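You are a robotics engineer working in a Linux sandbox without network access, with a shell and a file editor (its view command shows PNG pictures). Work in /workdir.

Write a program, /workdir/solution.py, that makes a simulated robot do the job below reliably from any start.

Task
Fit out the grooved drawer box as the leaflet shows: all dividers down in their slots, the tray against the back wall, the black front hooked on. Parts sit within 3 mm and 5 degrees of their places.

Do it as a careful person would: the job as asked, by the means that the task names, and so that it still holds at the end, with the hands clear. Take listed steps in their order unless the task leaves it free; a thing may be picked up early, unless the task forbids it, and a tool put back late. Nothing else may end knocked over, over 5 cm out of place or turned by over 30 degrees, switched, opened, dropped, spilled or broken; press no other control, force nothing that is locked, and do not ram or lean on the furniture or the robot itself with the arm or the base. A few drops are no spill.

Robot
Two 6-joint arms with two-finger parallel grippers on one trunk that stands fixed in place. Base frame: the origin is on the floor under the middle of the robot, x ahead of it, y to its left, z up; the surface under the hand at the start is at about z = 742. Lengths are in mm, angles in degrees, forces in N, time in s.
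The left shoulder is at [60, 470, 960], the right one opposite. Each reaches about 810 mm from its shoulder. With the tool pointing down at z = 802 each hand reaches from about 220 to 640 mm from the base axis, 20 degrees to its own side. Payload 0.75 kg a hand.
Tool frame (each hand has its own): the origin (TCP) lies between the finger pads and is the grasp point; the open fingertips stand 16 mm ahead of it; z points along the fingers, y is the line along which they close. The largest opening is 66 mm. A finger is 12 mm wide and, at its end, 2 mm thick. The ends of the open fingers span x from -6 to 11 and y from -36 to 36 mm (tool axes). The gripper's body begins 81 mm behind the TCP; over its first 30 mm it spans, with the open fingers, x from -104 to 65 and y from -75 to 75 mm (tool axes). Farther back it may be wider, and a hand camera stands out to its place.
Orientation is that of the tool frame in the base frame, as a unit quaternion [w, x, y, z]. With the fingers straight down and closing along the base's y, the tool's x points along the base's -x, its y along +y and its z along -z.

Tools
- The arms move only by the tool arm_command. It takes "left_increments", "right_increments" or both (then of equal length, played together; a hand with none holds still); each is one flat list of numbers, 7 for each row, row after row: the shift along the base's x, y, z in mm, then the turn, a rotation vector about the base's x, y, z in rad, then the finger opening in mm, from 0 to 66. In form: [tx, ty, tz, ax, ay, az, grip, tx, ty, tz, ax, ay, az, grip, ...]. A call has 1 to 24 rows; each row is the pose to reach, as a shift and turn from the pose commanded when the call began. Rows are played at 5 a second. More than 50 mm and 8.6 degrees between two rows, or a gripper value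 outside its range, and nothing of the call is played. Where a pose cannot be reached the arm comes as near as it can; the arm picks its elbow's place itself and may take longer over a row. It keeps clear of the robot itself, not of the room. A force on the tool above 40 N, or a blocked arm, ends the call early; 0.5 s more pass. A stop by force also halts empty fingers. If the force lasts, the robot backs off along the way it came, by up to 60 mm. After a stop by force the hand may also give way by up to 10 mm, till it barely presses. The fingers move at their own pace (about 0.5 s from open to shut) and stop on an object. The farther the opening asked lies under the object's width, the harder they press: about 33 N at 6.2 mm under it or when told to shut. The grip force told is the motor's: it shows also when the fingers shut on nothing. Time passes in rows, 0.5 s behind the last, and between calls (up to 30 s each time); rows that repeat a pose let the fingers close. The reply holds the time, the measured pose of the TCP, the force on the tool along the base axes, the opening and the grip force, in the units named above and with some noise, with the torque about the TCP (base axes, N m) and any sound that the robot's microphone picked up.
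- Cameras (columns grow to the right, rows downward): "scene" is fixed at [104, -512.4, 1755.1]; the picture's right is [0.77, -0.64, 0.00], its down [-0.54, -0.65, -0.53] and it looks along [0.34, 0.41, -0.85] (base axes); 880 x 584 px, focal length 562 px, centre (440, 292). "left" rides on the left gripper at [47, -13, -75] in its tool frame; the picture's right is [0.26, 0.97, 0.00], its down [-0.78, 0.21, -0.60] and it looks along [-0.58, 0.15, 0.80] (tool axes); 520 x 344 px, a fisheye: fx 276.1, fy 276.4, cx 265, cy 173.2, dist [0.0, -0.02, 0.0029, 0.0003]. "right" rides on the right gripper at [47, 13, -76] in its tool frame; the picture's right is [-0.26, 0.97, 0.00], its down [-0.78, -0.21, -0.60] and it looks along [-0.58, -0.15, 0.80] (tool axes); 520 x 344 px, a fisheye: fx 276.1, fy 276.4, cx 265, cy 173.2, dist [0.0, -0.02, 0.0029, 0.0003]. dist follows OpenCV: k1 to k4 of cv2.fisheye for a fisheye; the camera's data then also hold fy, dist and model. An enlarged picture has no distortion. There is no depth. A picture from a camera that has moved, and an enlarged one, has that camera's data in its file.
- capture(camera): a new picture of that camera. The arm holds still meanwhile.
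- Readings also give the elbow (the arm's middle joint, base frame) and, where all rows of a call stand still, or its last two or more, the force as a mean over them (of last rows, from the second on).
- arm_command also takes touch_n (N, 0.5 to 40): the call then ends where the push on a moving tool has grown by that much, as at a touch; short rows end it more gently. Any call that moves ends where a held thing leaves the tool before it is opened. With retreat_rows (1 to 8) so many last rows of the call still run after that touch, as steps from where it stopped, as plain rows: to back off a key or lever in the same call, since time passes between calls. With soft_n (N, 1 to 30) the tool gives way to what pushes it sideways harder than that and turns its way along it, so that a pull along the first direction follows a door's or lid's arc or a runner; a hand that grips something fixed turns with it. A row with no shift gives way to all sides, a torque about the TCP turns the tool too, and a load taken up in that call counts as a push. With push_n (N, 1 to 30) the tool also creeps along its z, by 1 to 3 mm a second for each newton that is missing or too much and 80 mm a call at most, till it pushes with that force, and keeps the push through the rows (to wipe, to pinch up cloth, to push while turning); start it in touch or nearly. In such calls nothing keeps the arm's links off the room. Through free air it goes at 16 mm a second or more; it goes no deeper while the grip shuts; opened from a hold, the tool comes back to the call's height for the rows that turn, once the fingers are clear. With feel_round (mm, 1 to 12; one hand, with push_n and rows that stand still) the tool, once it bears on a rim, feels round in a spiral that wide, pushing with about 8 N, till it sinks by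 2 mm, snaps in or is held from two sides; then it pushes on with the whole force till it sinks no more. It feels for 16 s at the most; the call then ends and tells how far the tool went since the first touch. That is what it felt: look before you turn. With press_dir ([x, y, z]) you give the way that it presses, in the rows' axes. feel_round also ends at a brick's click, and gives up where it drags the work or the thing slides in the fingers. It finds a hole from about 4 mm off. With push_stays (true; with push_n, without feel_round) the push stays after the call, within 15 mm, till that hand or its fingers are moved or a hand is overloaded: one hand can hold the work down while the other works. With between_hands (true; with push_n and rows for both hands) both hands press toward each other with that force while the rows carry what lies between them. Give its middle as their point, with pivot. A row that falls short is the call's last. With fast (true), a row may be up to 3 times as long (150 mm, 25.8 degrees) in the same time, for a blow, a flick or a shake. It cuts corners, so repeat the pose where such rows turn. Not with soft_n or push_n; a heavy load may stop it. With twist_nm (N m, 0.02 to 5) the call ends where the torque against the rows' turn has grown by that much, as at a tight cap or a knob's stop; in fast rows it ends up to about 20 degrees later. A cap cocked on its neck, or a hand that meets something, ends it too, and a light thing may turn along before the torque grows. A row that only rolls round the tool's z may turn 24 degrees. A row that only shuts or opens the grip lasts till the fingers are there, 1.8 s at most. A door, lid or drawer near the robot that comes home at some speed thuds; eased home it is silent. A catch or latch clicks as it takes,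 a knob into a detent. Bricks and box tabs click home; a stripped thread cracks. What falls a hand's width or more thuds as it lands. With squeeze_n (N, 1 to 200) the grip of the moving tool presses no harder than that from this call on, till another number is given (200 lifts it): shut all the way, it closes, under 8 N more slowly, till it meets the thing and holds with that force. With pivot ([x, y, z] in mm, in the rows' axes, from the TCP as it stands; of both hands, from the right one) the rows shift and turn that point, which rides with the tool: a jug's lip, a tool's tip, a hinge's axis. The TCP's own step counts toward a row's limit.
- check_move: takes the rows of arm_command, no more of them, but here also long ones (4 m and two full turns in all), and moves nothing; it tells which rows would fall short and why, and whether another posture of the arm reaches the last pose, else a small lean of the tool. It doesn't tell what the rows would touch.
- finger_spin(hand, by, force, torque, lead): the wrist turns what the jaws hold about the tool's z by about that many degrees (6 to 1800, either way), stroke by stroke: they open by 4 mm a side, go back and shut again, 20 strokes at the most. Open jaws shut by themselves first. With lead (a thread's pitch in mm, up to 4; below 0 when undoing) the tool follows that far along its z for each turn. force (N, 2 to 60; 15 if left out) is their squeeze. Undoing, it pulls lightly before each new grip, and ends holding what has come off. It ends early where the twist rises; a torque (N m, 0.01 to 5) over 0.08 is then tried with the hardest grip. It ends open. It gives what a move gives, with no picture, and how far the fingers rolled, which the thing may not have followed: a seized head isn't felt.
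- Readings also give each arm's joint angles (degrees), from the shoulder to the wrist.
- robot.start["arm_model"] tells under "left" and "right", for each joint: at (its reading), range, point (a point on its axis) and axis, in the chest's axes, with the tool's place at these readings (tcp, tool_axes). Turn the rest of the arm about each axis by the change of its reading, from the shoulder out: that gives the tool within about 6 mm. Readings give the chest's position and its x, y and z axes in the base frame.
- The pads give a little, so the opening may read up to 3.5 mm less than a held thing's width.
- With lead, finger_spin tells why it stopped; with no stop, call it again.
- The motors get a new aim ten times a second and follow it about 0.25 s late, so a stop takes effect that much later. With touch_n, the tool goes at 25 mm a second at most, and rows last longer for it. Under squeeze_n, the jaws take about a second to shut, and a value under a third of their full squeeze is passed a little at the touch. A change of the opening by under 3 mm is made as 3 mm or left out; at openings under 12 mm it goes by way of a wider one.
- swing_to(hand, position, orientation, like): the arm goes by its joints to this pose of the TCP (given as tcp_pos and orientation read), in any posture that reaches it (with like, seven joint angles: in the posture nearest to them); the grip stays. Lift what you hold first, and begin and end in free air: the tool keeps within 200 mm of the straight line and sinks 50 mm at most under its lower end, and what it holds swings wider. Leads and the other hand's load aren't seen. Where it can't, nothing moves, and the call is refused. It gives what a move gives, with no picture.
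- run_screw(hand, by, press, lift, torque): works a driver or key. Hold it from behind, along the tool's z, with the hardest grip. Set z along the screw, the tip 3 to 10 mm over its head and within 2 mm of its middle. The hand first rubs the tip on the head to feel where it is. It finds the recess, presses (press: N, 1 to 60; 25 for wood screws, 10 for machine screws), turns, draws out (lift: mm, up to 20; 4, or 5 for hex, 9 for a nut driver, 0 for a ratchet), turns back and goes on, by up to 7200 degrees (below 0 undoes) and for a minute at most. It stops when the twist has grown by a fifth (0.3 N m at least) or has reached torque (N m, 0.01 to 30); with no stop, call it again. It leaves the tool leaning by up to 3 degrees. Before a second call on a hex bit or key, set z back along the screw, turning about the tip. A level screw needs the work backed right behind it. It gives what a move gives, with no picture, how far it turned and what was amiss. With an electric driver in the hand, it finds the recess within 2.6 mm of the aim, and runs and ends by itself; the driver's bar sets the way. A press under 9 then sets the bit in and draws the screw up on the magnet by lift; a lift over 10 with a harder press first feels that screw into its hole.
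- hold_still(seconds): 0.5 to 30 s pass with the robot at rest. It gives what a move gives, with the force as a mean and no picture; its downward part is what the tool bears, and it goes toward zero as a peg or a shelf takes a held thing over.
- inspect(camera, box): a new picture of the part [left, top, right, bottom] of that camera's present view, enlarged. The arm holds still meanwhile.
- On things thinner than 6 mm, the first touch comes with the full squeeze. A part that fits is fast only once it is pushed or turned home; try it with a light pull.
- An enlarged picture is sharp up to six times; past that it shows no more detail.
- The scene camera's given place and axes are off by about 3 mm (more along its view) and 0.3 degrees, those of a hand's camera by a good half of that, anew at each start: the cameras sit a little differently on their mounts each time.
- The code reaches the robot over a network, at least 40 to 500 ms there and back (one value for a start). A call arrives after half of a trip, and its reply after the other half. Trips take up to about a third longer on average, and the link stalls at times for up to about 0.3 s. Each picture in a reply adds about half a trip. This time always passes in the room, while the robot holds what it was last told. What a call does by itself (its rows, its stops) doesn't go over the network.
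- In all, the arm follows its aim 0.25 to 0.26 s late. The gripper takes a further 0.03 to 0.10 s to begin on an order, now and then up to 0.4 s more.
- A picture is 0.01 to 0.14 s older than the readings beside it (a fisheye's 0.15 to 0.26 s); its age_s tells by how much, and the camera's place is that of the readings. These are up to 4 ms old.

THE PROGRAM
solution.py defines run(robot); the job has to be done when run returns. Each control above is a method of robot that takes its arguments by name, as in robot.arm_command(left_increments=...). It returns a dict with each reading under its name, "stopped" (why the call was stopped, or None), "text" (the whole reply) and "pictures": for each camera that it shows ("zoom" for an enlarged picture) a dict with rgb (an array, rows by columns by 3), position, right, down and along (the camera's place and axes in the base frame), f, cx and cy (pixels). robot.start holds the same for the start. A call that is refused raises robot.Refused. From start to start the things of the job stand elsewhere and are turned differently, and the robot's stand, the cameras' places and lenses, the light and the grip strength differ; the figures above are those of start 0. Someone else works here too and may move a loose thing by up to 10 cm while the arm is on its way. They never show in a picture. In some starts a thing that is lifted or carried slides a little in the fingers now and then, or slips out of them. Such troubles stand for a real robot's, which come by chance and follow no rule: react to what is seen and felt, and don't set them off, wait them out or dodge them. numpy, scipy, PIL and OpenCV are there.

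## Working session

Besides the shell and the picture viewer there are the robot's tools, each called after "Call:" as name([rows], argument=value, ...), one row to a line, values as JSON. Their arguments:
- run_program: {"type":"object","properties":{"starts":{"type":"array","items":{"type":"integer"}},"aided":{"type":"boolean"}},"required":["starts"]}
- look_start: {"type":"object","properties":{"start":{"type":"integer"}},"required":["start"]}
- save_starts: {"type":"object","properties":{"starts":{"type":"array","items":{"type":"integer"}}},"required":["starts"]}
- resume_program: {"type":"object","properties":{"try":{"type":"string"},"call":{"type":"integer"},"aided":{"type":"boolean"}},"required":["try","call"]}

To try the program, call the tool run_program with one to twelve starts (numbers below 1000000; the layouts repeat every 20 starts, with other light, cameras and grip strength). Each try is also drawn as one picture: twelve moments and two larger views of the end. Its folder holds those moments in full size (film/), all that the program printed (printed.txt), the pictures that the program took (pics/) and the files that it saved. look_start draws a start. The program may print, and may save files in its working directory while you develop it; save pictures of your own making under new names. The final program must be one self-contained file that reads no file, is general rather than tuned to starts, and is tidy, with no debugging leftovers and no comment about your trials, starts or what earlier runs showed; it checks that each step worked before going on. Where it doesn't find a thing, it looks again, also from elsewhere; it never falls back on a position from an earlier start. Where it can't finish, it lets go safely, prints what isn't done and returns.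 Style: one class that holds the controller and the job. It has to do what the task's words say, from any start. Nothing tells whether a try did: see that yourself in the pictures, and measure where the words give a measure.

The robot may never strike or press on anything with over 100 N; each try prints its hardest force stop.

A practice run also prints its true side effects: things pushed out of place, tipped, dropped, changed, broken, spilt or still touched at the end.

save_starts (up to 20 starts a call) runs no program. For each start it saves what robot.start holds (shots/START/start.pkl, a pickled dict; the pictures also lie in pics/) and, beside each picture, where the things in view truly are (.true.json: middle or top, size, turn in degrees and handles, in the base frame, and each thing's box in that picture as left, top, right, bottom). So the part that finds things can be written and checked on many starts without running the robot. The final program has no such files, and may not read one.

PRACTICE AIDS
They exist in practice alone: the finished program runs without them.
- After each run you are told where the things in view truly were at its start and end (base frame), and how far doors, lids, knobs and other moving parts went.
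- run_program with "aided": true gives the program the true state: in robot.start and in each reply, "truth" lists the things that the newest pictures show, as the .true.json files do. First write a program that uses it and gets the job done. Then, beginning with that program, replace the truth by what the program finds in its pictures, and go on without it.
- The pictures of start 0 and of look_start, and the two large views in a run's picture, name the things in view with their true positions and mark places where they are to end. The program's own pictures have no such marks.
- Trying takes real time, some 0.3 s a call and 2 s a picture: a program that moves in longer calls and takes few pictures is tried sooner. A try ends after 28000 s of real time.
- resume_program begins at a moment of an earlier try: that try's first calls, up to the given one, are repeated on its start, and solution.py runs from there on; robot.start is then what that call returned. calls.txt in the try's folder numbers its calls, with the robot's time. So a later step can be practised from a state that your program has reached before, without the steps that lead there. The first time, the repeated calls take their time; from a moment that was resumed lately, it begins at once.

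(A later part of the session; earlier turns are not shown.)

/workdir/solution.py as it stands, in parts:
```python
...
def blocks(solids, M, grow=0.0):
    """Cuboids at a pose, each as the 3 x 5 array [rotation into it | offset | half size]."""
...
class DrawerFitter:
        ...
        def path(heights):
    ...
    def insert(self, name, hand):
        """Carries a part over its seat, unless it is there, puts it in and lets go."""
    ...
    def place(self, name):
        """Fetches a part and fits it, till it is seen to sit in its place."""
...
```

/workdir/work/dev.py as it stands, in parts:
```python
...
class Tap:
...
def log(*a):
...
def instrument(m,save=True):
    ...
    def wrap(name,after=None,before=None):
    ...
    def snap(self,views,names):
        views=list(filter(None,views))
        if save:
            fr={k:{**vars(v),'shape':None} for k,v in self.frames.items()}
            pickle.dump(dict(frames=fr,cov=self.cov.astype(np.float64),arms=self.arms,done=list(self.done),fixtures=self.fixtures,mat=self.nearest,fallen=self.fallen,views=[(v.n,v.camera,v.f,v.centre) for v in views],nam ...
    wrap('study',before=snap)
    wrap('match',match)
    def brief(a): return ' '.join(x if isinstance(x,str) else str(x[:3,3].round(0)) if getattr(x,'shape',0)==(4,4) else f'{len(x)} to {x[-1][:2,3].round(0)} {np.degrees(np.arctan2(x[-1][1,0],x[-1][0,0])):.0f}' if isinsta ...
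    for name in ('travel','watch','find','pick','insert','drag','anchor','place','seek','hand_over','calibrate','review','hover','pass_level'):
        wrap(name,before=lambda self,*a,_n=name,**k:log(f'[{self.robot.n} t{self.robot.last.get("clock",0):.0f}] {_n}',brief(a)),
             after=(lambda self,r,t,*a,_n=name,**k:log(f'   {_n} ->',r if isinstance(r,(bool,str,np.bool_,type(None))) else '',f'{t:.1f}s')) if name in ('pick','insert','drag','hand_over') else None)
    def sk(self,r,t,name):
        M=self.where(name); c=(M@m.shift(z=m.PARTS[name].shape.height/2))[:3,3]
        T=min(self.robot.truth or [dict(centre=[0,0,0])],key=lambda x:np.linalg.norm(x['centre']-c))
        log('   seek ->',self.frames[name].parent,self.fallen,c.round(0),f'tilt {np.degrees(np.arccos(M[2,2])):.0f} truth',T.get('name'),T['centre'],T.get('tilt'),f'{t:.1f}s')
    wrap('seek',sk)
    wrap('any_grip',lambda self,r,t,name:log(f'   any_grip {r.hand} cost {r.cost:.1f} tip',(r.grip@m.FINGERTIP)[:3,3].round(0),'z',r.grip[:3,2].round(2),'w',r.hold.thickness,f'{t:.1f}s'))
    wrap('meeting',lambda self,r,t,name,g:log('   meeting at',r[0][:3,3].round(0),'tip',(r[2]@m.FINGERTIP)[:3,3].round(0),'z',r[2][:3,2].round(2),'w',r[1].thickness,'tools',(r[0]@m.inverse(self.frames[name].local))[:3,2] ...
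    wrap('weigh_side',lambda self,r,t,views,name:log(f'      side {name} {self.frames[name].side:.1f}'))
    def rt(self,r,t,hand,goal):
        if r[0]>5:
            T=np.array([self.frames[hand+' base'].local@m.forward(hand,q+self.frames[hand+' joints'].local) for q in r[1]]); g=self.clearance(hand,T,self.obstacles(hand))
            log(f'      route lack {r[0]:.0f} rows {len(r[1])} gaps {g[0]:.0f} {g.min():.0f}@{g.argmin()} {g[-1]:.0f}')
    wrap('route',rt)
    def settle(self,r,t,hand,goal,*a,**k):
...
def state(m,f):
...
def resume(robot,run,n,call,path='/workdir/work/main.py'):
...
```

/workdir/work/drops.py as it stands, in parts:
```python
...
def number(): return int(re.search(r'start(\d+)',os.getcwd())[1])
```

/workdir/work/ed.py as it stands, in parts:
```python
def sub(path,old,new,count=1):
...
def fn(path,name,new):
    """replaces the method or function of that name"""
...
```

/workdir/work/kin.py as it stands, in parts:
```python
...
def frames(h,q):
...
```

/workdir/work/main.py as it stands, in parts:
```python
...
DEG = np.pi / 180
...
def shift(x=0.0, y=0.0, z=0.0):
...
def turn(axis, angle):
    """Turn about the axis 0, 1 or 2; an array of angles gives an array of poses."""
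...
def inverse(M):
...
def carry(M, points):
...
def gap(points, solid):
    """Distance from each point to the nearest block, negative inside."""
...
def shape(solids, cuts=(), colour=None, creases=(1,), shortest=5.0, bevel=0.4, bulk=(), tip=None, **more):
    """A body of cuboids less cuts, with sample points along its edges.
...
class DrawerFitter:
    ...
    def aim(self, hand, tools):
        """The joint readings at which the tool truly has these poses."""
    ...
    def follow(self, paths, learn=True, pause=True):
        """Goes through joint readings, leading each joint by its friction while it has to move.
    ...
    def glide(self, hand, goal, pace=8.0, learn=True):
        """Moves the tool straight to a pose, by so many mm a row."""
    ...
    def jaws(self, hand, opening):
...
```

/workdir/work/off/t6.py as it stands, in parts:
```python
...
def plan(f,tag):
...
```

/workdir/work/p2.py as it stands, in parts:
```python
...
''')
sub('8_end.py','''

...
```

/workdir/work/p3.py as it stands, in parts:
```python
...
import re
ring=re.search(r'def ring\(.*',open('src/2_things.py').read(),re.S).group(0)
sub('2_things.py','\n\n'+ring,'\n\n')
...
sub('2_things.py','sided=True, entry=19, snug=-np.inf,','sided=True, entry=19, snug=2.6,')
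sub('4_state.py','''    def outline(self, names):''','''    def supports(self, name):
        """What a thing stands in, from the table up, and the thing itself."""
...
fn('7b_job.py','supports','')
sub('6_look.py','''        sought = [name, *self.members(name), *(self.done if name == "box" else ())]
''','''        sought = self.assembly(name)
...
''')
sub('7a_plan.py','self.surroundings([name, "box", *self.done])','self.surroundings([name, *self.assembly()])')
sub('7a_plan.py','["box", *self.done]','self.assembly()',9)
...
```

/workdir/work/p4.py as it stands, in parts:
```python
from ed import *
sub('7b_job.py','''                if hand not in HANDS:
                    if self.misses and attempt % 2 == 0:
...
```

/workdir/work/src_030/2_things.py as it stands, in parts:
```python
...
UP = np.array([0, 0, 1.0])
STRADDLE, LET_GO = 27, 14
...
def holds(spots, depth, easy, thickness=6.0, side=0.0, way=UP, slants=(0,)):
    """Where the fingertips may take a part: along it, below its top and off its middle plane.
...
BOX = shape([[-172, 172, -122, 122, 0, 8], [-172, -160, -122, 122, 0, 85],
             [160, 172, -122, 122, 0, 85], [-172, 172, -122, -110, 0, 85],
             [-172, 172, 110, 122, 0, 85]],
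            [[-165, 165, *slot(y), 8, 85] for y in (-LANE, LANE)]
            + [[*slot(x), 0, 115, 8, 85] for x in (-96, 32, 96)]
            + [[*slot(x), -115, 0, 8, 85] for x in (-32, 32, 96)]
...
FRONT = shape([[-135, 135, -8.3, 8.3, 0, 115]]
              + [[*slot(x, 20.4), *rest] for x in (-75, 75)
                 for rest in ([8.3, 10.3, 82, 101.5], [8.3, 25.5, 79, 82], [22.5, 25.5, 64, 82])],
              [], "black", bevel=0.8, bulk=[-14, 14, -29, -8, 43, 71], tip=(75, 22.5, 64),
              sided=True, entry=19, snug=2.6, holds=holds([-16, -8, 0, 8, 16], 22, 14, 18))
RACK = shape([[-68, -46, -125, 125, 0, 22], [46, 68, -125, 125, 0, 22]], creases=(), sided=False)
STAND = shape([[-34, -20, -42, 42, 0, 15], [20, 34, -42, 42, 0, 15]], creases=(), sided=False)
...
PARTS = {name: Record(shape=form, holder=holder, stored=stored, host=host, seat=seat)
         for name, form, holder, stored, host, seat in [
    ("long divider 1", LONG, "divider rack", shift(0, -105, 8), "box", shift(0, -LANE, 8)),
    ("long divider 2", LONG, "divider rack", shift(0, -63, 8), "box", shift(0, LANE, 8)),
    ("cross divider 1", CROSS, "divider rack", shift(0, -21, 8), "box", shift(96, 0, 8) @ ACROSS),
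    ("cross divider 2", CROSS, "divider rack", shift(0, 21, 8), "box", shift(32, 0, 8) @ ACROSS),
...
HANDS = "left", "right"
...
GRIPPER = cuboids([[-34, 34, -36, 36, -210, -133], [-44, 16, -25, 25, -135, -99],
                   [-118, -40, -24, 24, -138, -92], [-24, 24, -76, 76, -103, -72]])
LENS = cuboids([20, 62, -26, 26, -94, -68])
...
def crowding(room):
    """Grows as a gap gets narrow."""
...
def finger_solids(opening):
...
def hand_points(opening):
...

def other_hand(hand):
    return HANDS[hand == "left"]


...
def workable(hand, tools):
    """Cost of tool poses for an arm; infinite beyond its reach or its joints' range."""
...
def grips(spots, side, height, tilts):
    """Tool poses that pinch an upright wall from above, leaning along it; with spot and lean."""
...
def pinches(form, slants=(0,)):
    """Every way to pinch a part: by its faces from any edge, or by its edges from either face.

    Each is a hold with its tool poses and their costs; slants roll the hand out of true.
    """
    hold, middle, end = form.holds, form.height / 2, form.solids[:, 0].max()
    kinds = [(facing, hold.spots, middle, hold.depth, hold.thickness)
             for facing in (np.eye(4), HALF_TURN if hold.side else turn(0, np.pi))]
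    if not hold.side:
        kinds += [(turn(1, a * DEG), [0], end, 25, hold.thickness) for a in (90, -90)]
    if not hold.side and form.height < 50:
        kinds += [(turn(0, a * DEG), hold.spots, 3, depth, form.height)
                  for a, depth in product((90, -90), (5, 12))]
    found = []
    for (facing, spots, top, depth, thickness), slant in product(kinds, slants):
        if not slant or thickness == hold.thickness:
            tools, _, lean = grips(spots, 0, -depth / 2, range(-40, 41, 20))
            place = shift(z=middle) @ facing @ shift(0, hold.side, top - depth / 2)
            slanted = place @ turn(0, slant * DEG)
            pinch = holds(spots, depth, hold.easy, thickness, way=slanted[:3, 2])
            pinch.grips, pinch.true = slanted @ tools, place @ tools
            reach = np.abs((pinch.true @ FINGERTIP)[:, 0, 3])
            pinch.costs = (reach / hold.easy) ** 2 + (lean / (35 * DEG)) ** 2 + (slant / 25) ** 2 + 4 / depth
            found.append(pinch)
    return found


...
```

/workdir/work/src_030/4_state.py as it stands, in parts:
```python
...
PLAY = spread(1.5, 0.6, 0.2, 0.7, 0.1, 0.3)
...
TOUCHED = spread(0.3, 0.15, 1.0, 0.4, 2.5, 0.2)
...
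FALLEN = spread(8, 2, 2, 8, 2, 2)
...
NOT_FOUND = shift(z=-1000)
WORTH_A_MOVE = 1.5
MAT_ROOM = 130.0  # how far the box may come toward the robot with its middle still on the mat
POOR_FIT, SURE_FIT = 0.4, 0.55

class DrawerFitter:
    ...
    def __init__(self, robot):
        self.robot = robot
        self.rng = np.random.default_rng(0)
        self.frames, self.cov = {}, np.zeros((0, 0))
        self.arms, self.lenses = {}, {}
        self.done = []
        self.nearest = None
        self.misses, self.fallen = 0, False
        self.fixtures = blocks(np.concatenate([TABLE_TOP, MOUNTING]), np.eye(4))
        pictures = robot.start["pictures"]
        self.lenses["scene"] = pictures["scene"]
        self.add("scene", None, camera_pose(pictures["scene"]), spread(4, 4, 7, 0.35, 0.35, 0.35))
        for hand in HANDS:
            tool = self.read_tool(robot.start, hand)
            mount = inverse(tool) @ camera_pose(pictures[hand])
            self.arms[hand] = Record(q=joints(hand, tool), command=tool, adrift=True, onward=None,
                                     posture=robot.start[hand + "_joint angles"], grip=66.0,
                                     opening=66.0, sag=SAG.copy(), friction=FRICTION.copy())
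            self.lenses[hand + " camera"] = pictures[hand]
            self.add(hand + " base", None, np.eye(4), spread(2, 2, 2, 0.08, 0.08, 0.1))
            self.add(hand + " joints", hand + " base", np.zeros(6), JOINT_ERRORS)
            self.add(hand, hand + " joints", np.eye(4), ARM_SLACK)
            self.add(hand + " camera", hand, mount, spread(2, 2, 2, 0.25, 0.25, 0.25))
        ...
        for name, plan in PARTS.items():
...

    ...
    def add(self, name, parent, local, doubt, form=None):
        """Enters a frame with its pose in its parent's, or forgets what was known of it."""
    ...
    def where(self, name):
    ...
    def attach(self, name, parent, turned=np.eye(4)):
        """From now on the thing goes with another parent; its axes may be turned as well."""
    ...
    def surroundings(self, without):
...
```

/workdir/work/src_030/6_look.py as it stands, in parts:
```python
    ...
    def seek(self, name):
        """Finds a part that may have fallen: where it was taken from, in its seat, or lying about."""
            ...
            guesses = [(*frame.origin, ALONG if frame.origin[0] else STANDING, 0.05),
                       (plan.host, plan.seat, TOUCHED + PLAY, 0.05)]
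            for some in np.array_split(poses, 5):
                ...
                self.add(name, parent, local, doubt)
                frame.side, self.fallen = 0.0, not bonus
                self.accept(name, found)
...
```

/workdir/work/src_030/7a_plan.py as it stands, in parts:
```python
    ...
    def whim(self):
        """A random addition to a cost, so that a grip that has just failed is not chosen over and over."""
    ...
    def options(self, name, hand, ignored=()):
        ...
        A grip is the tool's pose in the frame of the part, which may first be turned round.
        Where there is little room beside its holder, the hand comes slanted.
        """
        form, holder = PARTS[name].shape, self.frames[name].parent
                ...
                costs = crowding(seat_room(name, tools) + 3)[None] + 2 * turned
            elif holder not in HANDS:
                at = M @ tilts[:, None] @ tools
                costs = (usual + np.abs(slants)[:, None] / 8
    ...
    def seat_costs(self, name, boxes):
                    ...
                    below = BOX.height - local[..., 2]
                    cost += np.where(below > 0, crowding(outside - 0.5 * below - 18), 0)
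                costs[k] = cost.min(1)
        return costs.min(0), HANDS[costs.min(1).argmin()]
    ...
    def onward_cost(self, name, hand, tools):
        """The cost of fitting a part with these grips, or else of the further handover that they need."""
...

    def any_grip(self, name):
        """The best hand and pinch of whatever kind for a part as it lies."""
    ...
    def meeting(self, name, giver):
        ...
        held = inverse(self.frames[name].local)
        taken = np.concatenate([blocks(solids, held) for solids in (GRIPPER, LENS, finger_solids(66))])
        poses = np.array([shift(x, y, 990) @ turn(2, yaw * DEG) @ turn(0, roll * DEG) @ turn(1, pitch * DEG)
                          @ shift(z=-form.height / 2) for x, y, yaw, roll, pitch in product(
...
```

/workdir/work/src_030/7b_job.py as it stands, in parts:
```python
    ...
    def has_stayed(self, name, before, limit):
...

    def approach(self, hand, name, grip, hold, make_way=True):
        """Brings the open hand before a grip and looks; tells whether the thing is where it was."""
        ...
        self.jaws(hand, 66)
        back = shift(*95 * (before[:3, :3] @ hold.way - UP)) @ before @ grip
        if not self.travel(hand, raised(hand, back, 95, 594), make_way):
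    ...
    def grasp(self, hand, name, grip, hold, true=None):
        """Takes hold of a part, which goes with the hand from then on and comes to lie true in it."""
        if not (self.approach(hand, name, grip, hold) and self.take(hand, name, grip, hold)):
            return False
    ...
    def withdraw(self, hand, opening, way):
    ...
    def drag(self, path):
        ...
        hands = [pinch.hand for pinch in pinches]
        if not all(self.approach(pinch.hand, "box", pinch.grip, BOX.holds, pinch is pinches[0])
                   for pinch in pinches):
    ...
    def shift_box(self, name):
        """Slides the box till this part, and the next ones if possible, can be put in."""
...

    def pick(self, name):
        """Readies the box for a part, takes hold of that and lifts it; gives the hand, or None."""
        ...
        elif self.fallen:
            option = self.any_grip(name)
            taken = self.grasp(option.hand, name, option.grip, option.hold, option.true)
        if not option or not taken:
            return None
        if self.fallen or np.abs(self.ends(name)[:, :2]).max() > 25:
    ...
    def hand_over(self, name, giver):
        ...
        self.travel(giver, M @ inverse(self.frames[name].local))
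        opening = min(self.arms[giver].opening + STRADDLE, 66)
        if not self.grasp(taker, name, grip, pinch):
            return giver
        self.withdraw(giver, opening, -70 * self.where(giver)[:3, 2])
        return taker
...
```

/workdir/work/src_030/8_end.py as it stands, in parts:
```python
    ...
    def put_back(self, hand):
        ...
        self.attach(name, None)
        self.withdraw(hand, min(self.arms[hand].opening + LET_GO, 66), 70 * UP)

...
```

View /workdir/work/v.png

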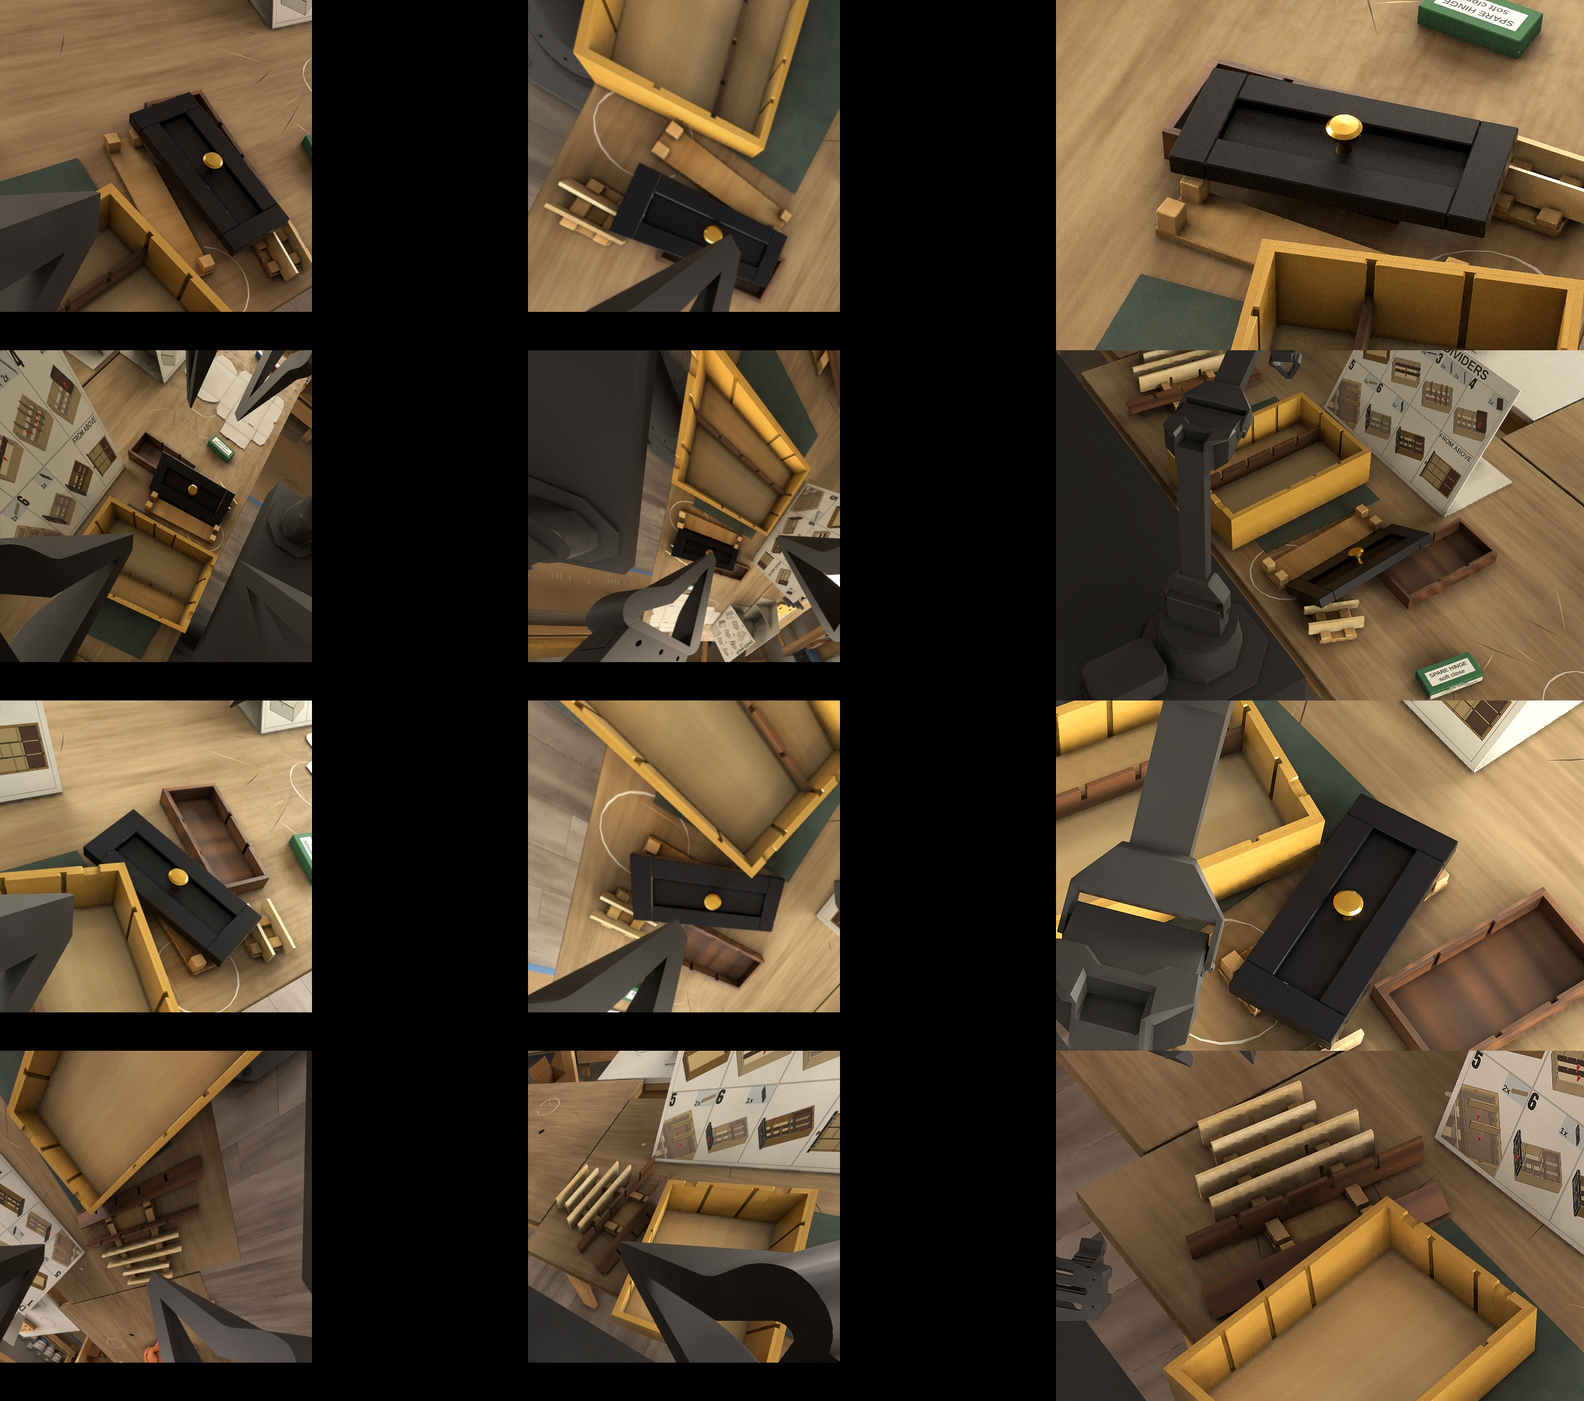

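```bash
cd /workdir/work; cat > e9.py <<'E'
from ed import sub, fn
sub('2_things.py','''    if not hold.side and form.height < 50:
        kinds +=''','''    if form is FRONT:
        kinds += [(turn(0, 90 * DEG), [0], *KNOB)]
    elif not hold.side:
        kinds +=''')
sub('2_things.py','''or by its edges from either face.

    Each''','''by its edges or knob from a face.

    Each''')
sub('2_things.py','''RACK = shape(''','''KNOB = 29, 14, 26.0  # how far it stands out, how deep it is taken and how wide it is in the fingers
RACK = shape(''')
sub('4_state.py','self.misses, self.fallen = 0, False','self.misses, self.fallen = 0, None')
sub('7b_job.py','self.misses, self.fallen = 0, False','self.misses, self.fallen = 0, None')
sub('6_look.py','frame.side, self.fallen = 0.0, not bonus','frame.side, self.fallen = 0.0, None if bonus else name')
sub('6_look.py','''(plan.host, plan.seat, TOUCHED + PLAY, 0.05)]''','''(plan.host, plan.seat, TOUCHED + PLAY, 0.05),
                       ("box", inverse(self.where("box")) @ last, FALLEN, 0)]''')
sub('7a_plan.py','''            elif holder not in HANDS:
                at = M''','''            elif holder is None and name == self.fallen:
                costs = usual[None]
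            elif holder not in HANDS:
                at = M''')
sub('7a_plan.py','''        Where there is little room beside its holder, the hand comes slanted.
''','''        Where there is little room beside its holder, the hand comes slanted. A fallen part that
        the box is to make way for can come into any grip, by a handover.
''')
sub('7a_plan.py','''                    cost += np.where(below > 0, crowding(outside - 0.5 * below - 18), 0)
''','''                    cost += ((np.maximum(90 - outside, 0) / 12) ** 2 if name == self.fallen else
                             np.where(below > 0, crowding(outside - 0.5 * below - 18), 0))
''')
fn('7a_plan.py','any_grip','''
    def any_grip(self, name, slide=(0.0, 0.0, 0.0)):
        """The best hand and pinch of whatever kind for a part as it lies, or after a slide; or None."""
        M, form = shift(*slide) @ self.where(name), PARTS[name].shape
        around, found = self.surroundings([name]), []
        for pinch, hand in product(pinches(form, (0, -25, 25)), HANDS):
            at, way = M @ pinch.grips, M[:3, :3] @ pinch.way
            costs = (pinch.costs + 3 * (1 - way[2])
                     + np.maximum(workable(hand, at), workable(hand, shift(*45 * way) @ at)))
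            some = np.nonzero(np.isfinite(costs))[0] if way[2] > 0.2 else []
            if len(some):
                room = np.min([gap(carry(shift(*back * way) @ at[some], hand_points(opening)), around).min(1)
                               for back, opening in ((3, pinch.thickness + 6), (3, pinch.opening),
                                                     (20, pinch.opening), (40, pinch.opening))], 0)
                onward = self.onward_cost(name, hand, pinch.true[some])
                costs = costs[some] + crowding(room + 1) + 0.5 * onward
                found += [Record(cost=cost + self.whim(), hand=hand, hold=pinch, grip=pinch.grips[k],
                                 true=pinch.true[k]) for k, cost in zip(some, costs) if np.isfinite(cost)]
        return min(found, key=lambda option: option.cost, default=None)

    def free_slides(self, name):
        """The level shifts that nothing blocks for a lying part, first those after which it is best taken."""
        M, around, found = self.where(name), self.surroundings([name]), []
        points = carry(shift(z=3) @ M, PARTS[name].shape.edges[:, :3])
        least = np.minimum(gap(points, around), 0) - 2
        for way in turn(2, np.arctan2(M[1, 0], M[0, 0]) + np.arange(8) * np.pi / 4)[:, :3, 0]:
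            for length in 20, 30, 40, 55, 75, 100:
                room = gap(points + length * way, around)
                if (room < least).any() or points[:, 0].mean() + length * way[0] < 280:
                    break
                option = self.any_grip(name, length * way)
                cost = option.cost if option else 30 - 0.4 * room.mean()
                found.append((cost + length / 30 + self.whim(), length * way))
                if option and length > 30:
                    break
        return [slide for _, slide in sorted(found, key=lambda option: option[0])]

    def bearing(self, name):
        """A hand, the pose in which its shut fingers bear on a lying part, and the slide that frees that."""
        M, form, around = self.where(name), PARTS[name].shape, self.surroundings([name])
        roll = np.arctan2(M[2, 1], M[2, 2])
        top = 0.5 / max(abs(np.sin(roll)) / form.holds.thickness, abs(np.cos(roll)) / form.height)
        tools, spot, lean = grips(form.holds.spots, 0, top, range(-40, 41, 20))
        tools = M @ shift(z=form.height / 2) @ turn(0, -roll) @ tools
        for slide in self.free_slides(name):
            ends = [shift(z=3) @ tools, shift(*slide + 3 * UP) @ tools]
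            room = np.min([gap(carry(at, hand_points(0)), around).min(1) for at in ends], 0)
            costs = [np.max([workable(hand, at) for at in ends], 0) + crowding(room)
                     + (spot / 25) ** 2 + (lean / (30 * DEG)) ** 2 for hand in HANDS]
            side, k = np.unravel_index(np.argmin(costs), np.shape(costs))
            if np.isfinite(costs[side][k]):
                return HANDS[side], inverse(M) @ tools[k], slide
        raise RuntimeError(f"no hand can get at the {name} where it lies")
''')
sub('7b_job.py','def approach(self, hand, name, grip, hold, make_way=True):','def approach(self, hand, name, grip, way, make_way=True):')
sub('7b_job.py','before[:3, :3] @ hold.way - UP','before[:3, :3] @ way - UP')
sub('7b_job.py','self.approach(hand, name, grip, hold)','self.approach(hand, name, grip, hold.way)')
sub('7b_job.py','pinch.grip, BOX.holds, pinch is pinches[0])','pinch.grip, UP, pinch is pinches[0])')
sub('7b_job.py','''    def pick(self, name):''','''    def nudge(self, name):
        """Bears on a lying part with the shut fingers and slides it into the open."""
        hand, grip, slide = self.bearing(name)
        if not self.approach(hand, name, grip, self.where(name)[2, :3]):
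            return
        start = self.where(name) @ grip
        self.jaws(hand, 0)
        self.glide(hand, shift(z=20) @ start, 15)
        self.settle(hand, shift(z=20) @ start, 2.0)
        steps = [*np.linspace(16 * UP, -BEAR * UP, 6), *np.linspace(0, slide, 16) - BEAR * UP]
        self.follow({hand: self.aim(hand, np.array([shift(*step) @ start for step in steps]))}, learn=False)
        self.withdraw(hand, 0, 60 * UP)
        self.jaws(hand, 66)
        self.add(name, None, shift(*slide) @ self.where(name), FALLEN)

    def make_room(self, name):
        """Frees a fallen part that no hand can get at: slides the box away from it, or else the part."""
        before = self.where("box")
        middle = carry(self.frames[name].local, PARTS[name].shape.edges[:, :3]).mean(0)
        if abs(middle[0]) > 172 or abs(middle[1]) > 122:
            self.attach(name, None)
            self.shift_box(name)
            self.attach(name, "box")
        if self.has_stayed("box", before, 10):
            self.nudge(name)
        self.seek(name)

    def pick(self, name):''')
sub('7b_job.py','''            option = self.any_grip(name)
            taken =''','''            option = self.any_grip(name)
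            if not option:
                return self.make_room(name)
            taken =''')
sub('4_state.py','WORTH_A_MOVE = 1.5\n','WORTH_A_MOVE = 1.5\nBEAR = 6.0  # how far under a face the soft arm is aimed to bear on it\n')
E
python3 e9.py; python3 - <<'E'
s=open('/workdir/work/dev.py').read()
s=s.replace("wrap('any_grip',lambda self,r,t,name:log(","wrap('bearing',lambda self,r,t,name:log('   bearing',r[0],'tip',(r[1]@m.FINGERTIP)[:3,3].round(0),'z',r[1][:3,2].round(2),'slide',r[2].round(0),f'{t:.1f}s'))\n    wrap('any_grip',lambda self,r,t,name,*a:a or log('   any_grip None') if a or not r else log(")
s=s.replace("'hover','pass_level')","'hover','pass_level','make_room','nudge')")
open('/workdir/work/dev.py','w').write(s)
E
python3 dev.py; python3 unused.py; for s in 180 183 199 194; do grep -n -B8 "seek ->" ../runs/029_start$s/log.txt | grep -E "seek ->|#.*(long|front)" | awk 'NR%9==8||/seek/' | cut -c1-130; ls ../runs/029_start$s/fits | sed 's/[s.pkl]//g' | sort -n | tr '\n' ' '; echo; done
```

```text
unused ['__init__', 'run']
146-    #174l #175r #176s long divider 1: 0.44 n319 d[ 1.2  0.3 -2.6][ 3.3 -0.9 -0.3]
147:   seek -> box True [506. 253. 763.] tilt 90 truth long divider [504.0, 252.0, 765.0] 90 12.2s
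190-    #207l #208r #209s long divider 2: 0.50 n314 d[-0.3  0.5  0.3][ 7.5  0.4 -0.2]
191:   seek -> box True [516. 262. 770.] tilt 90 truth long divider [515.0, 260.0, 771.0] 90 3.2s
371:   seek -> box True [ 516. -381.  782.] tilt 87 truth hook-on drawer front [515.0, -382.0, 782.0] 87 3.7s
a 87 92 97 104 108 112 117 123 133 138 143 162 174 184 189 207 216 220 236 238 245 250 266 268 273 278 284 289 294 299 304 309 314 320 328 334 339 345 355 361 366 383 
91-    #103l #104r #105s long divider 1: 0.62 n431 d[-0.2 -0.  -0.1][ 0.5  0.1 -0. ]
92:   seek -> box True [489. 220. 783.] tilt 0 truth long divider [487.0, 224.0, 783.0] 0 5.8s
211-    #207l #208r #209s long divider 2: 0.45 n381 d[-0.4  1.7  2. ][ 5.7 -0.7 -0.1]
212:   seek -> box True [503. 291. 765.] tilt 90 truth long divider [501.0, 294.0, 765.0] 90 5.7s
271:   seek -> front holder False [ 458. -278.  806.] tilt 0 truth hook-on drawer front [457.0, -274.0, 805.0] 0 3.1s
311:   seek -> box True [ 467. -252.  824.] tilt 0 truth hook-on drawer front [466.0, -247.0, 825.0] 0 3.4s
a 51 56 61 67 77 82 87 103 112 117 127 129 134 141 146 151 156 161 166 172 180 185 207 216 222 227 235 245 276 287 292 311 319 324 336 338 349 354 373 375 384 389 405 407 412 418 424 429 435 
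85-    #105l #106r #107s long divider 1: 0.55 n324 d[-2.6  0.1  0.4][-1.   0.8 -0.1]
86:   seek -> box True [481. 272. 784.] tilt 1 truth long divider [480.0, 272.0, 783.0] 0 5.2s
198-    #204l #205r #206s long divider 2: 0.52 n398 d[0.3 0.4 0.3][ 1.5  0.1 -0.3]
199:   seek -> box True [467. 313. 765.] tilt 91 truth long divider [465.0, 313.0, 765.0] 90 3.5s
262:   seek -> box True [ 497. -316.  778.] tilt 87 truth hook-on drawer front [496.0, -316.0, 780.0] 87 3.2s
a 49 56 61 68 79 83 88 105 114 119 134 136 141 147 152 157 162 167 173 181 186 204 218 225 230 236 247 254 259 276 
95-    #112l #113r #114s long divider 1: 0.53 n197 d[ 0.4 -1.1 -0.2][-2.3  0.1 -0. ]
96:   seek -> box True [426. 230. 764.] tilt 89 truth long divider [423.0, 232.0, 765.0] 90 5.8s
142-    #141l #142r #143s long divider 2: 0.60 n372 d[-0.1 -0.   0.3][ 0.7 -0.1 -0.2]
143:   seek -> box True [423. 272. 783.] tilt 0 truth long divider [421.0, 274.0, 783.0] 0 5.5s
a 55 61 66 72 84 89 94 112 121 126 141 150 155 164 166 171 178 183 188 193 198 203 209 216 221 226 232 243 249 254 259 275 284 295 306 
```

```bash
cd /workdir/work; cat > sol_res.py <<'E'
import sys; sys.path.insert(0,'/workdir/work')
import dev, drops, numpy as np
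CASES={180:('029_start180',174,179,'long divider 1',(504,252)),
       183:('029_start183',207,212,'long divider 2',(501,294)),
       199:('029_start199',276,281,'front',(496,-316)),
       188:('029_start188',103,108,'long divider 1',(462,274))}
def run(robot):
    r,n,call,name,xy=CASES[drops.number()]
    m,f=dev.resume(robot,r,n,call)
    P=m.PARTS[name]; M=f.where(P.holder)@P.stored; M[:3,3]=*xy,790
    f.add(name,None,M,m.FALLEN)
    old=f.pick
    def first(name):
        f.pick=old; f.seek(name)
    f.pick=first
    try: f.place(name); print('ok')
    finally: dev.state(m,f)
E
cp sol_res.py ../solution.py; sed -n '172,182p' ../runs/029_start180/calls.txt;  sed -n '205,215p' ../runs/029_start183/calls.txt; sed -n '274,284p' ../runs/029_start199/calls.txt; ls ../runs/029_start188/fits | sed 's/[s.pkl]//g' | sort -n | head -12| tr '\n' ' '; sed -n '100,112p' ../runs/029_start188/calls.txt
```

```text
172 495.2 s arm_command
173 496.0 s arm_command
174 496.1 s inspect
175 496.3 s inspect
176 496.5 s inspect
177 497.8 s hold_still
178 499.0 s hold_still
179 500.4 s hold_still
180 501.5 s hold_still
181 515.1 s arm_command
182 520.5 s arm_command
205 517.3 s arm_command
206 521.2 s arm_command
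207 521.5 s inspect
208 522.0 s inspect
209 522.5 s inspect
210 524.1 s hold_still
211 525.5 s hold_still
212 527.0 s hold_still
213 528.3 s hold_still
214 539.6 s arm_command
215 541.8 s arm_command
274 699.9 s arm_command
275 701.8 s arm_command
276 702.0 s inspect
277 702.3 s inspect
278 702.7 s inspect
279 704.1 s hold_still
280 705.4 s hold_still
281 706.6 s hold_still
a 45 51 56 63 75 82 87 107 117 122 138 100 282.2 s arm_command
101 287.6 s arm_command
102 290.3 s arm_command
103 291.8 s arm_command
104 297.5 s arm_command
105 303.0 s arm_command
106 305.1 s arm_command
107 305.3 s inspect
108 305.6 s inspect
109 305.9 s inspect
110 307.3 s hold_still
111 308.6 s hold_still
112 310.7 s hold_still
```

Call:
resume_program(try="029_start183", call=212, aided=true)

```text
start 183: the program ran to its end; ended at 880 s after 162 calls; force stops 0; side effects: none; picture: runs/031_start183/film.png
truly, at the start (base frame, mm): grooved drawer box middle [491.0, -2.0, 784.0], turned -173.0 degrees; long divider middle [493.0, 236.0, 769.0], turned 9.0 degrees; cross divider middle [481.0, 319.0, 769.0], turned 9.0 degrees; short divider middle [468.0, 402.0, 769.0], turned 9.0 degrees; long divider middle [487.0, 278.0, 769.0], turned 9.0 degrees; cross divider middle [474.0, 361.0, 769.0], turned 9.0 degrees; short divider middle [462.0, 444.0, 769.0], turned 9.0 degrees; top tray middle [558.0, -384.0, 755.0], turned -93.0 degrees; tray divider middle [353.0, -406.0, 761.0], turned -6.0 degrees; tray divider middle [349.0, -450.0, 761.0], turned -6.0 degrees; hook-on drawer front middle [457.0, -274.0, 805.0], turned -90.0 degrees; divider holder middle [478.0, 340.0, 751.0], turned -81.0 degrees; front holder middle [457.0, -275.0, 754.0], turned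 -90.0 degrees; small holder middle [351.0, -428.0, 747.0], turned -96.0 degrees
truly, at the end (base frame, mm): grooved drawer box middle [385.0, 32.0, 784.0], turned -173.0 degrees; long divider middle [381.0, 68.0, 771.0], turned 7.0 degrees; cross divider middle [481.0, 319.0, 769.0], turned 9.0 degrees; short divider middle [468.0, 402.0, 769.0], turned 9.0 degrees; long divider middle [390.0, -5.0, 771.0], turned -173.0 degrees; cross divider middle [475.0, 361.0, 769.0], turned 9.0 degrees; short divider middle [462.0, 444.0, 769.0], turned 9.0 degrees; top tray middle [558.0, -384.0, 755.0], turned -93.0 degrees; tray divider middle [353.0, -406.0, 761.0], turned -6.0 degrees; tray divider middle [349.0, -450.0, 761.0], turned -6.0 degrees; hook-on drawer front middle [457.0, -274.0, 805.0], turned -90.0 degrees; front holder middle [457.0, -275.0, 754.0], turned -90.0 degrees; divider holder middle [478.0, 340.0, 751.0], turned -81.0 degrees; drawer leaflet middle [818.0, -72.0, 873.0], turned -98.0 degrees; small holder middle [351.0, -428.0, 747.0], turned -96.0 degrees
truly, parts that move: white mailer left inner wall turns from 90 (shut) to 0 (open) degrees: 0 at the start, 0 to 0 on the way, 0 at the end; white mailer left wall top turns from 90 (shut) to 0 (open) degrees: 0 at the start, 0 to 0 on the way, 0 at the end; white mailer left front ear turns from 90 (shut) to 0 (open) degrees: -0 at the start, -0 to -0 on the way, -0 at the end; white mailer front wall turns from 90 (shut) to 0 (open) degrees: 0 at the start, 0 to 0 on the way, 0 at the end; white mailer left outer wall turns from 90 (shut) to 0 (open) degrees: 0 at the start, 0 to 0 on the way, 0 at the end; white mailer right front ear turns from 90 (shut) to 0 (open) degrees: -0 at the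 start, -0 to -0 on the way, -0 at the end
ok
```

```bash
cd /workdir/work; cat > dig.sh <<'E'
# dig.sh RUN: digest of recovery steps
grep -E "DROP|FAIL|seek|any_grip|STOPPED|bearing|make_room|nudge|drag|hand_over|meeting|jaws|REFUSED|\] place" ../runs/$1/log.txt | cut -c1-${2:-150}
E
sh dig.sh 031_start183; ls ../runs | tail -3
```

```text
[213 t529] place long divider 2
[213 t529] seek long divider 2
   seek -> box long divider 2 [502. 292. 765.] tilt 90 truth long divider [501.0, 294.0, 765.0] 90 6.3s
   any_grip None
[235 t583] make_room long divider 2
[235 t583] nudge long divider 2
   bearing left tip [-0. -3. 21.] z [0. 1. 0.] slide [  4. -30.   0.] 13.3s
    [242] jaws left 0.0 24.4N
    [245] jaws left 0.0 23.8N
[247 t634] seek long divider 2
   seek -> box long divider 2 [515. 269. 765.] tilt 90 truth long divider [513.0, 273.0, 765.0] 90 3.4s
   any_grip left cost 4.1 tip [-52.   9.  21.] z [ 0.  1. -0.] w 42.0 0.6s
    [270] jaws left 41.0 31.0N
[271 t690] hand_over long divider 2 left
   meeting at [400.  75. 975.] tip [ 0.  0. 23.] z [-0.34  0.   -0.94] w 6.0 tools [-0.   -0.71 -0.71] [ 0.34  0.66 -0.66] 0.8s
   meeting at [400.  75. 975.] tip [ 0.  0. 23.] z [-0.34  0.   -0.94] w 6.0 tools [-0.   -0.71 -0.71] [ 0.34  0.66 -0.66] 0.7s
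    [294] jaws right 4.8 31.2N
   hand_over -> right 7.0s
030_start210
030_start211
031_start183
```

Call:
resume_program(try="029_start180", call=179, aided=true)

```text
start 180: the program ran to its end; ended at 836 s after 148 calls; force stops 0; side effects: none; picture: runs/032_start180/film.png
truly, at the start (base frame, mm): grooved drawer box middle [495.0, -35.0, 784.0], turned -90.0 degrees; long divider middle [513.0, 236.0, 769.0], turned -1.0 degrees; cross divider middle [514.0, 320.0, 769.0], turned -1.0 degrees; short divider middle [515.0, 404.0, 769.0], turned -1.0 degrees; long divider middle [514.0, 278.0, 769.0], turned -1.0 degrees; cross divider middle [515.0, 362.0, 769.0], turned -1.0 degrees; short divider middle [516.0, 446.0, 769.0], turned -1.0 degrees; top tray middle [563.0, -414.0, 755.0], turned -92.0 degrees; tray divider middle [358.0, -409.0, 761.0], turned -7.0 degrees; tray divider middle [353.0, -453.0, 761.0], turned -7.0 degrees; hook-on drawer front middle [510.0, -291.0, 805.0], turned -98.0 degrees; front holder middle [510.0, -292.0, 754.0], turned -98.0 degrees; divider holder middle [515.0, 341.0, 751.0], turned -91.0 degrees; small holder middle [356.0, -431.0, 747.0], turned -97.0 degrees
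truly, at the end (base frame, mm): grooved drawer box middle [386.0, 18.0, 784.0], turned -110.0 degrees; long divider middle [352.0, 31.0, 771.0], turned 70.0 degrees; cross divider middle [514.0, 320.0, 769.0], turned -1.0 degrees; short divider middle [515.0, 404.0, 769.0], turned -1.0 degrees; long divider middle [514.0, 278.0, 769.0], turned -1.0 degrees; cross divider middle [515.0, 362.0, 769.0], turned -1.0 degrees; short divider middle [516.0, 446.0, 769.0], turned -1.0 degrees; top tray middle [563.0, -414.0, 755.0], turned -92.0 degrees; hook-on drawer front middle [510.0, -291.0, 805.0], turned -98.0 degrees; front holder middle [510.0, -292.0, 754.0], turned -98.0 degrees; small holder middle [356.0, -431.0, 747.0], turned -97.0 degrees; divider holder middle [515.0, 341.0, 751.0], turned -91.0 degrees
truly, parts that move: white mailer left inner wall turns from 90 (shut) to 0 (open) degrees: 0 at the start, 0 to 0 on the way, 0 at the end; white mailer left front ear turns from 90 (shut) to 0 (open) degrees: -0 at the start, -0 to -0 on the way, -0 at the end; white mailer left wall top turns from 90 (shut) to 0 (open) degrees: 0 at the start, 0 to 0 on the way, 0 at the end
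ok
```

Call:
resume_program(try="029_start199", call=281, aided=true)

```text
start 199: the program crashed; ended at 1479 s after 318 calls; force stops 0; side effects: org front is still touched; picture: runs/033_start199/film.png
truly, at the start (base frame, mm): grooved drawer box middle [502.0, 31.0, 784.0], turned 177.0 degrees; long divider middle [471.0, 259.0, 769.0], turned 8.0 degrees; cross divider middle [459.0, 343.0, 769.0], turned 8.0 degrees; short divider middle [447.0, 426.0, 769.0], turned 8.0 degrees; long divider middle [465.0, 301.0, 769.0], turned 8.0 degrees; cross divider middle [453.0, 384.0, 769.0], turned 8.0 degrees; short divider middle [441.0, 467.0, 769.0], turned 8.0 degrees; top tray middle [570.0, -455.0, 755.0], turned -97.0 degrees; tray divider middle [377.0, -410.0, 761.0], turned -9.0 degrees; tray divider middle [370.0, -453.0, 761.0], turned -9.0 degrees; hook-on drawer front middle [494.0, -305.0, 805.0], turned -91.0 degrees; front holder middle [494.0, -306.0, 754.0], turned -91.0 degrees; divider holder middle [456.0, 363.0, 751.0], turned -82.0 degrees; small holder middle [373.0, -432.0, 747.0], turned -99.0 degrees
truly, at the end (base frame, mm): grooved drawer box middle [389.0, -79.0, 784.0], turned 166.0 degrees; long divider middle [399.0, -42.0, 771.0], turned -14.0 degrees; cross divider middle [459.0, 343.0, 769.0], turned 7.0 degrees; short divider middle [447.0, 426.0, 769.0], turned 8.0 degrees; long divider middle [465.0, 313.0, 765.0], turned 5.0 degrees; cross divider middle [453.0, 384.0, 769.0], turned 8.0 degrees; short divider middle [441.0, 467.0, 769.0], turned 8.0 degrees; top tray middle [570.0, -455.0, 755.0], turned -97.0 degrees; tray divider middle [377.0, -411.0, 761.0], turned -9.0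 degrees; tray divider middle [370.0, -454.0, 761.0], turned -9.0 degrees; hook-on drawer front middle [230.0, 79.0, 944.0], turned 42.0 degrees; divider holder middle [456.0, 363.0, 751.0], turned -82.0 degrees
truly, parts that move: white mailer left inner wall turns from 90 (shut) to 0 (open) degrees: 0 at the start, 0 to 0 on the way, 0 at the end; white mailer left front ear turns from 90 (shut) to 0 (open) degrees: -0 at the start, -0 to -0 on the way, -0 at the end; white mailer left wall top turns from 90 (shut) to 0 (open) degrees: 0 at the start, 0 to 0 on the way, 0 at the end; white mailer left outer wall turns from 90 (shut) to 0 (open) degrees: 0 at the start, 0 to 0 on the way, 0 at the end; white mailer front wall turns from 90 (shut) to 0 (open) degrees: 0 at the start, 0 to 0 on the way, 0 at the end
Traceback (most recent call last):
  File "solution.py", line 16, in run
    try: f.place(name); print('ok')
         ~~~~~~~^^^^^^
  File "/workdir/work/dev.py", line 50, in new
    t=time.process_time(); r=old(self,*a,**k)
                             ~~~^^^^^^^^^^^^^
  File "/workdir/runs/033_start199/main.py", line 2082, in place
    self.insert(name, self.regrip(name, hand))
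                      ~~~~~~~~~~~^^^^^^^^^^^^
  File "/workdir/runs/033_start199/main.py", line 1907, in regrip
    raise RuntimeError(f"the {name} cannot be held so that it goes in")
RuntimeError: the front cannot be held so that it goes in
```

```bash
cd /workdir/work; sh dig.sh 032_start180; sh dig.sh 033_start199
```

```text
[180 t502] place long divider 1
[180 t502] seek long divider 1
   seek -> box long divider 1 [505. 253. 764.] tilt 90 truth long divider [504.0, 252.0, 765.0] 90 3.6s
   any_grip None
[194 t540] make_room long divider 1
[194 t540] nudge long divider 1
   bearing left tip [ 0. -3. 21.] z [ 0.  1. -0.] slide [ 27. -29.   0.] 9.3s
    [200] jaws left 0.0 20.7N
    [203] jaws left 0.0 20.9N
[205 t578] seek long divider 1
   seek -> box long divider 1 [535. 226. 764.] tilt 90 truth long divider [534.0, 225.0, 765.0] 90 5.5s
   any_grip left cost 4.4 tip [12.  2. 21.] z [ 0.  1. -0.] w 42.0 0.5s
    [229] jaws left 41.1 27.0N
[230 t638] hand_over long divider 1 left
   meeting at [343.  67. 975.] tip [-64.   0.  23.] z [ 0.  0. -1.] w 6.0 tools [-0.61 -0.35 -0.71] [ 0.61  0.35 -0.71] 0.7s
   meeting at [343.  67. 975.] tip [-64.   0.  23.] z [ 0.  0. -1.] w 6.0 tools [-0.61 -0.35 -0.71] [ 0.61  0.35 -0.71] 0.9s
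    [262] jaws right 5.2 26.6N
   hand_over -> right 7.9s
[282 t708] place front
[282 t708] seek front
   seek -> box front [ 497. -315.  779.] tilt 88 truth hook-on drawer front [496.0, -316.0, 780.0] 87 3.2s
   any_grip right cost 3.3 tip [  0. -15.  58.] z [ 0.  1. -0.] w 26.0 0.1s
    [304] jaws right 29.2 28.1N
[306 t755] seek front
   seek -> box front [ 497. -316.  778.] tilt 87 truth hook-on drawer front [496.0, -316.0, 780.0] 87 7.0s
   any_grip right cost 3.6 tip [  0. -15.  58.] z [ 0.  1. -0.] w 26.0 0.2s
    [337] jaws right 29.2 28.4N
   any_grip right cost 4.0 tip [  0. -15.  58.] z [-0.34  0.94 -0.  ] w 26.0 0.2s
    [351] jaws right 29.2 27.6N
[353 t850] seek front
   seek -> box front [ 497. -316.  779.] tilt 87 truth hook-on drawer front [497.0, -316.0, 780.0] 87 3.9s
   any_grip right cost 5.6 tip [  0. -15.  58.] z [ 0.34  0.94 -0.  ] w 26.0 0.2s
    [379] jaws right 29.2 27.5N
   any_grip right cost 4.6 tip [  0. -15.  58.] z [ 0.34  0.94 -0.  ] w 26.0 0.2s
    [392] jaws right 29.2 28.2N
[394 t944] seek front
   seek -> box front [ 498. -317.  779.] tilt 87 truth hook-on drawer front [497.0, -316.0, 780.0] 87 3.7s
   any_grip right cost 5.6 tip [  0. -15.  58.] z [-0.34  0.94 -0.  ] w 26.0 0.2s
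    [417] jaws right 28.6 28.2N
[418 t999] hand_over front right
   meeting at [ 367.  -29. 1021.] tip [110.   0.  58.] z [-1.  0. -0.] w 18 tools [ 0.26  0.51 -0.82] [ 0.77 -0.45 -0.45] 0.2s
   meeting at [ 375.  -76. 1021.] tip [110.   0.  58.] z [-0.94  0.    0.34] w 18 tools [ 0.62  0.21 -0.75] [-0.28 -0.74 -0.61] 0.2s
   hand_over -> right 6.3s
[437 t1057] hand_over front right
   meeting at [352.  52. 959.] tip [-110.    0.   58.] z [ 0.94  0.   -0.34] w 18 tools [ 0.34  0.6  -0.72] [ 0.13 -0.78 -0.61] 0.2s
   meeting at [378. -68. 959.] tip [110.   0.  58.] z [-1.  0. -0.] w 18 tools [-0.33  0.62 -0.72] [-0.44 -0.78 -0.45] 0.2s
    [465] jaws left 18.7 28.0N
   hand_over -> left 5.4s
[467 t1138] hand_over front left
   meeting at [400.  97. 946.] tip [-8.  0. 93.] z [ 0.34  0.   -0.94] w 18 tools [-0.   -0.77 -0.64] [ 0.    0.87 -0.5 ] 0.1s
   meeting at [400.  97. 946.] tip [-16.   0.  93.] z [ 0.34  0.   -0.94] w 18 tools [ 0.   -0.93 -0.36] [ 0.    0.87 -0.5 ] 0.1s
   hand_over -> left 5.3s
[487 t1196] hand_over front left
   meeting at [400.  97. 946.] tip [ 8.  0. 93.] z [ 0.34  0.   -0.94] w 18 tools [-0.01 -1.   -0.07] [ 0.    0.87 -0.5 ] 0.1s
   meeting at [400.  97. 946.] tip [ 0.  0. 93.] z [ 0.34  0.   -0.94] w 18 tools [-0.01 -0.98  0.21] [ 0.    0.87 -0.5 ] 0.2s
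   hand_over -> left 4.3s
[502 t1230] hand_over front left
   meeting at [ 400.  -23. 1034.] tip [ 0.  0. 93.] z [ 0.64  0.   -0.77] w 18 tools [ 0.01 -0.88 -0.47] [0.   0.98 0.17] 0.1s
   meeting at [ 400.  -23. 1034.] tip [ 0.  0. 93.] z [ 0.64  0.   -0.77] w 18 tools [ 0.01 -0.88 -0.47] [0.   0.98 0.17] 0.2s
   hand_over -> left 18.9s
[554 t1372] hand_over front left
   meeting at [387.  70. 990.] tip [ 0.  0. 93.] z [ 0.34  0.   -0.94] w 18 tools [-0.85 -0.53 -0.01] [0.87 0.5  0.  ] 0.2s
   meeting at [387.  70. 990.] tip [ 0.  0. 93.] z [ 0.34  0.   -0.94] w 18 tools [-0.85 -0.53 -0.01] [0.87 0.5  0.  ] 0.2s
   hand_over -> left 16.3s
```

```bash
cd /workdir/work; python3 - <<'E'
from ed import sub
sub('2_things.py','KNOB = 29, 14, 26.0','KNOB = 29, 14, 30.0')
sub('7a_plan.py','''        taken = np.concatenate([blocks(solids, held) for solids in (GRIPPER, LENS, finger_solids(66))])
''','''        fingers = finger_solids(released(self.arms[giver].opening))
        taken = np.concatenate([blocks(solids, held) for solids in (GRIPPER, LENS, fingers)])
''')
sub('7b_job.py','opening = min(self.arms[giver].opening + STRADDLE, 66)','opening = released(self.arms[giver].opening)')
sub('7b_job.py','''        opening = released(self.arms[giver].opening)
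        if not self.grasp(taker, name, grip, pinch):
            return giver
        self.withdraw(giver, opening,''','''        if not self.grasp(taker, name, grip, pinch):
            return giver
        self.withdraw(giver, released(self.arms[giver].opening),''')
sub('8_end.py','min(self.arms[hand].opening + LET_GO, 66)','released(self.arms[hand].opening)')
sub('2_things.py','''def other_hand(hand):''','''def released(opening):
    """The opening at which the fingers are clear of what they held, in the open."""
    return np.clip(opening + LET_GO, 33, 66)


def other_hand(hand):''')
E
python3 dev.py; python3 unused.py; cat ../solution.py | head -5
```

```text
unused ['run', '__init__']
import sys; sys.path.insert(0,'/workdir/work')
import dev, drops, numpy as np
CASES={180:('029_start180',174,179,'long divider 1',(504,252)),
       183:('029_start183',207,212,'long divider 2',(501,294)),
       199:('029_start199',276,281,'front',(496,-316)),
```

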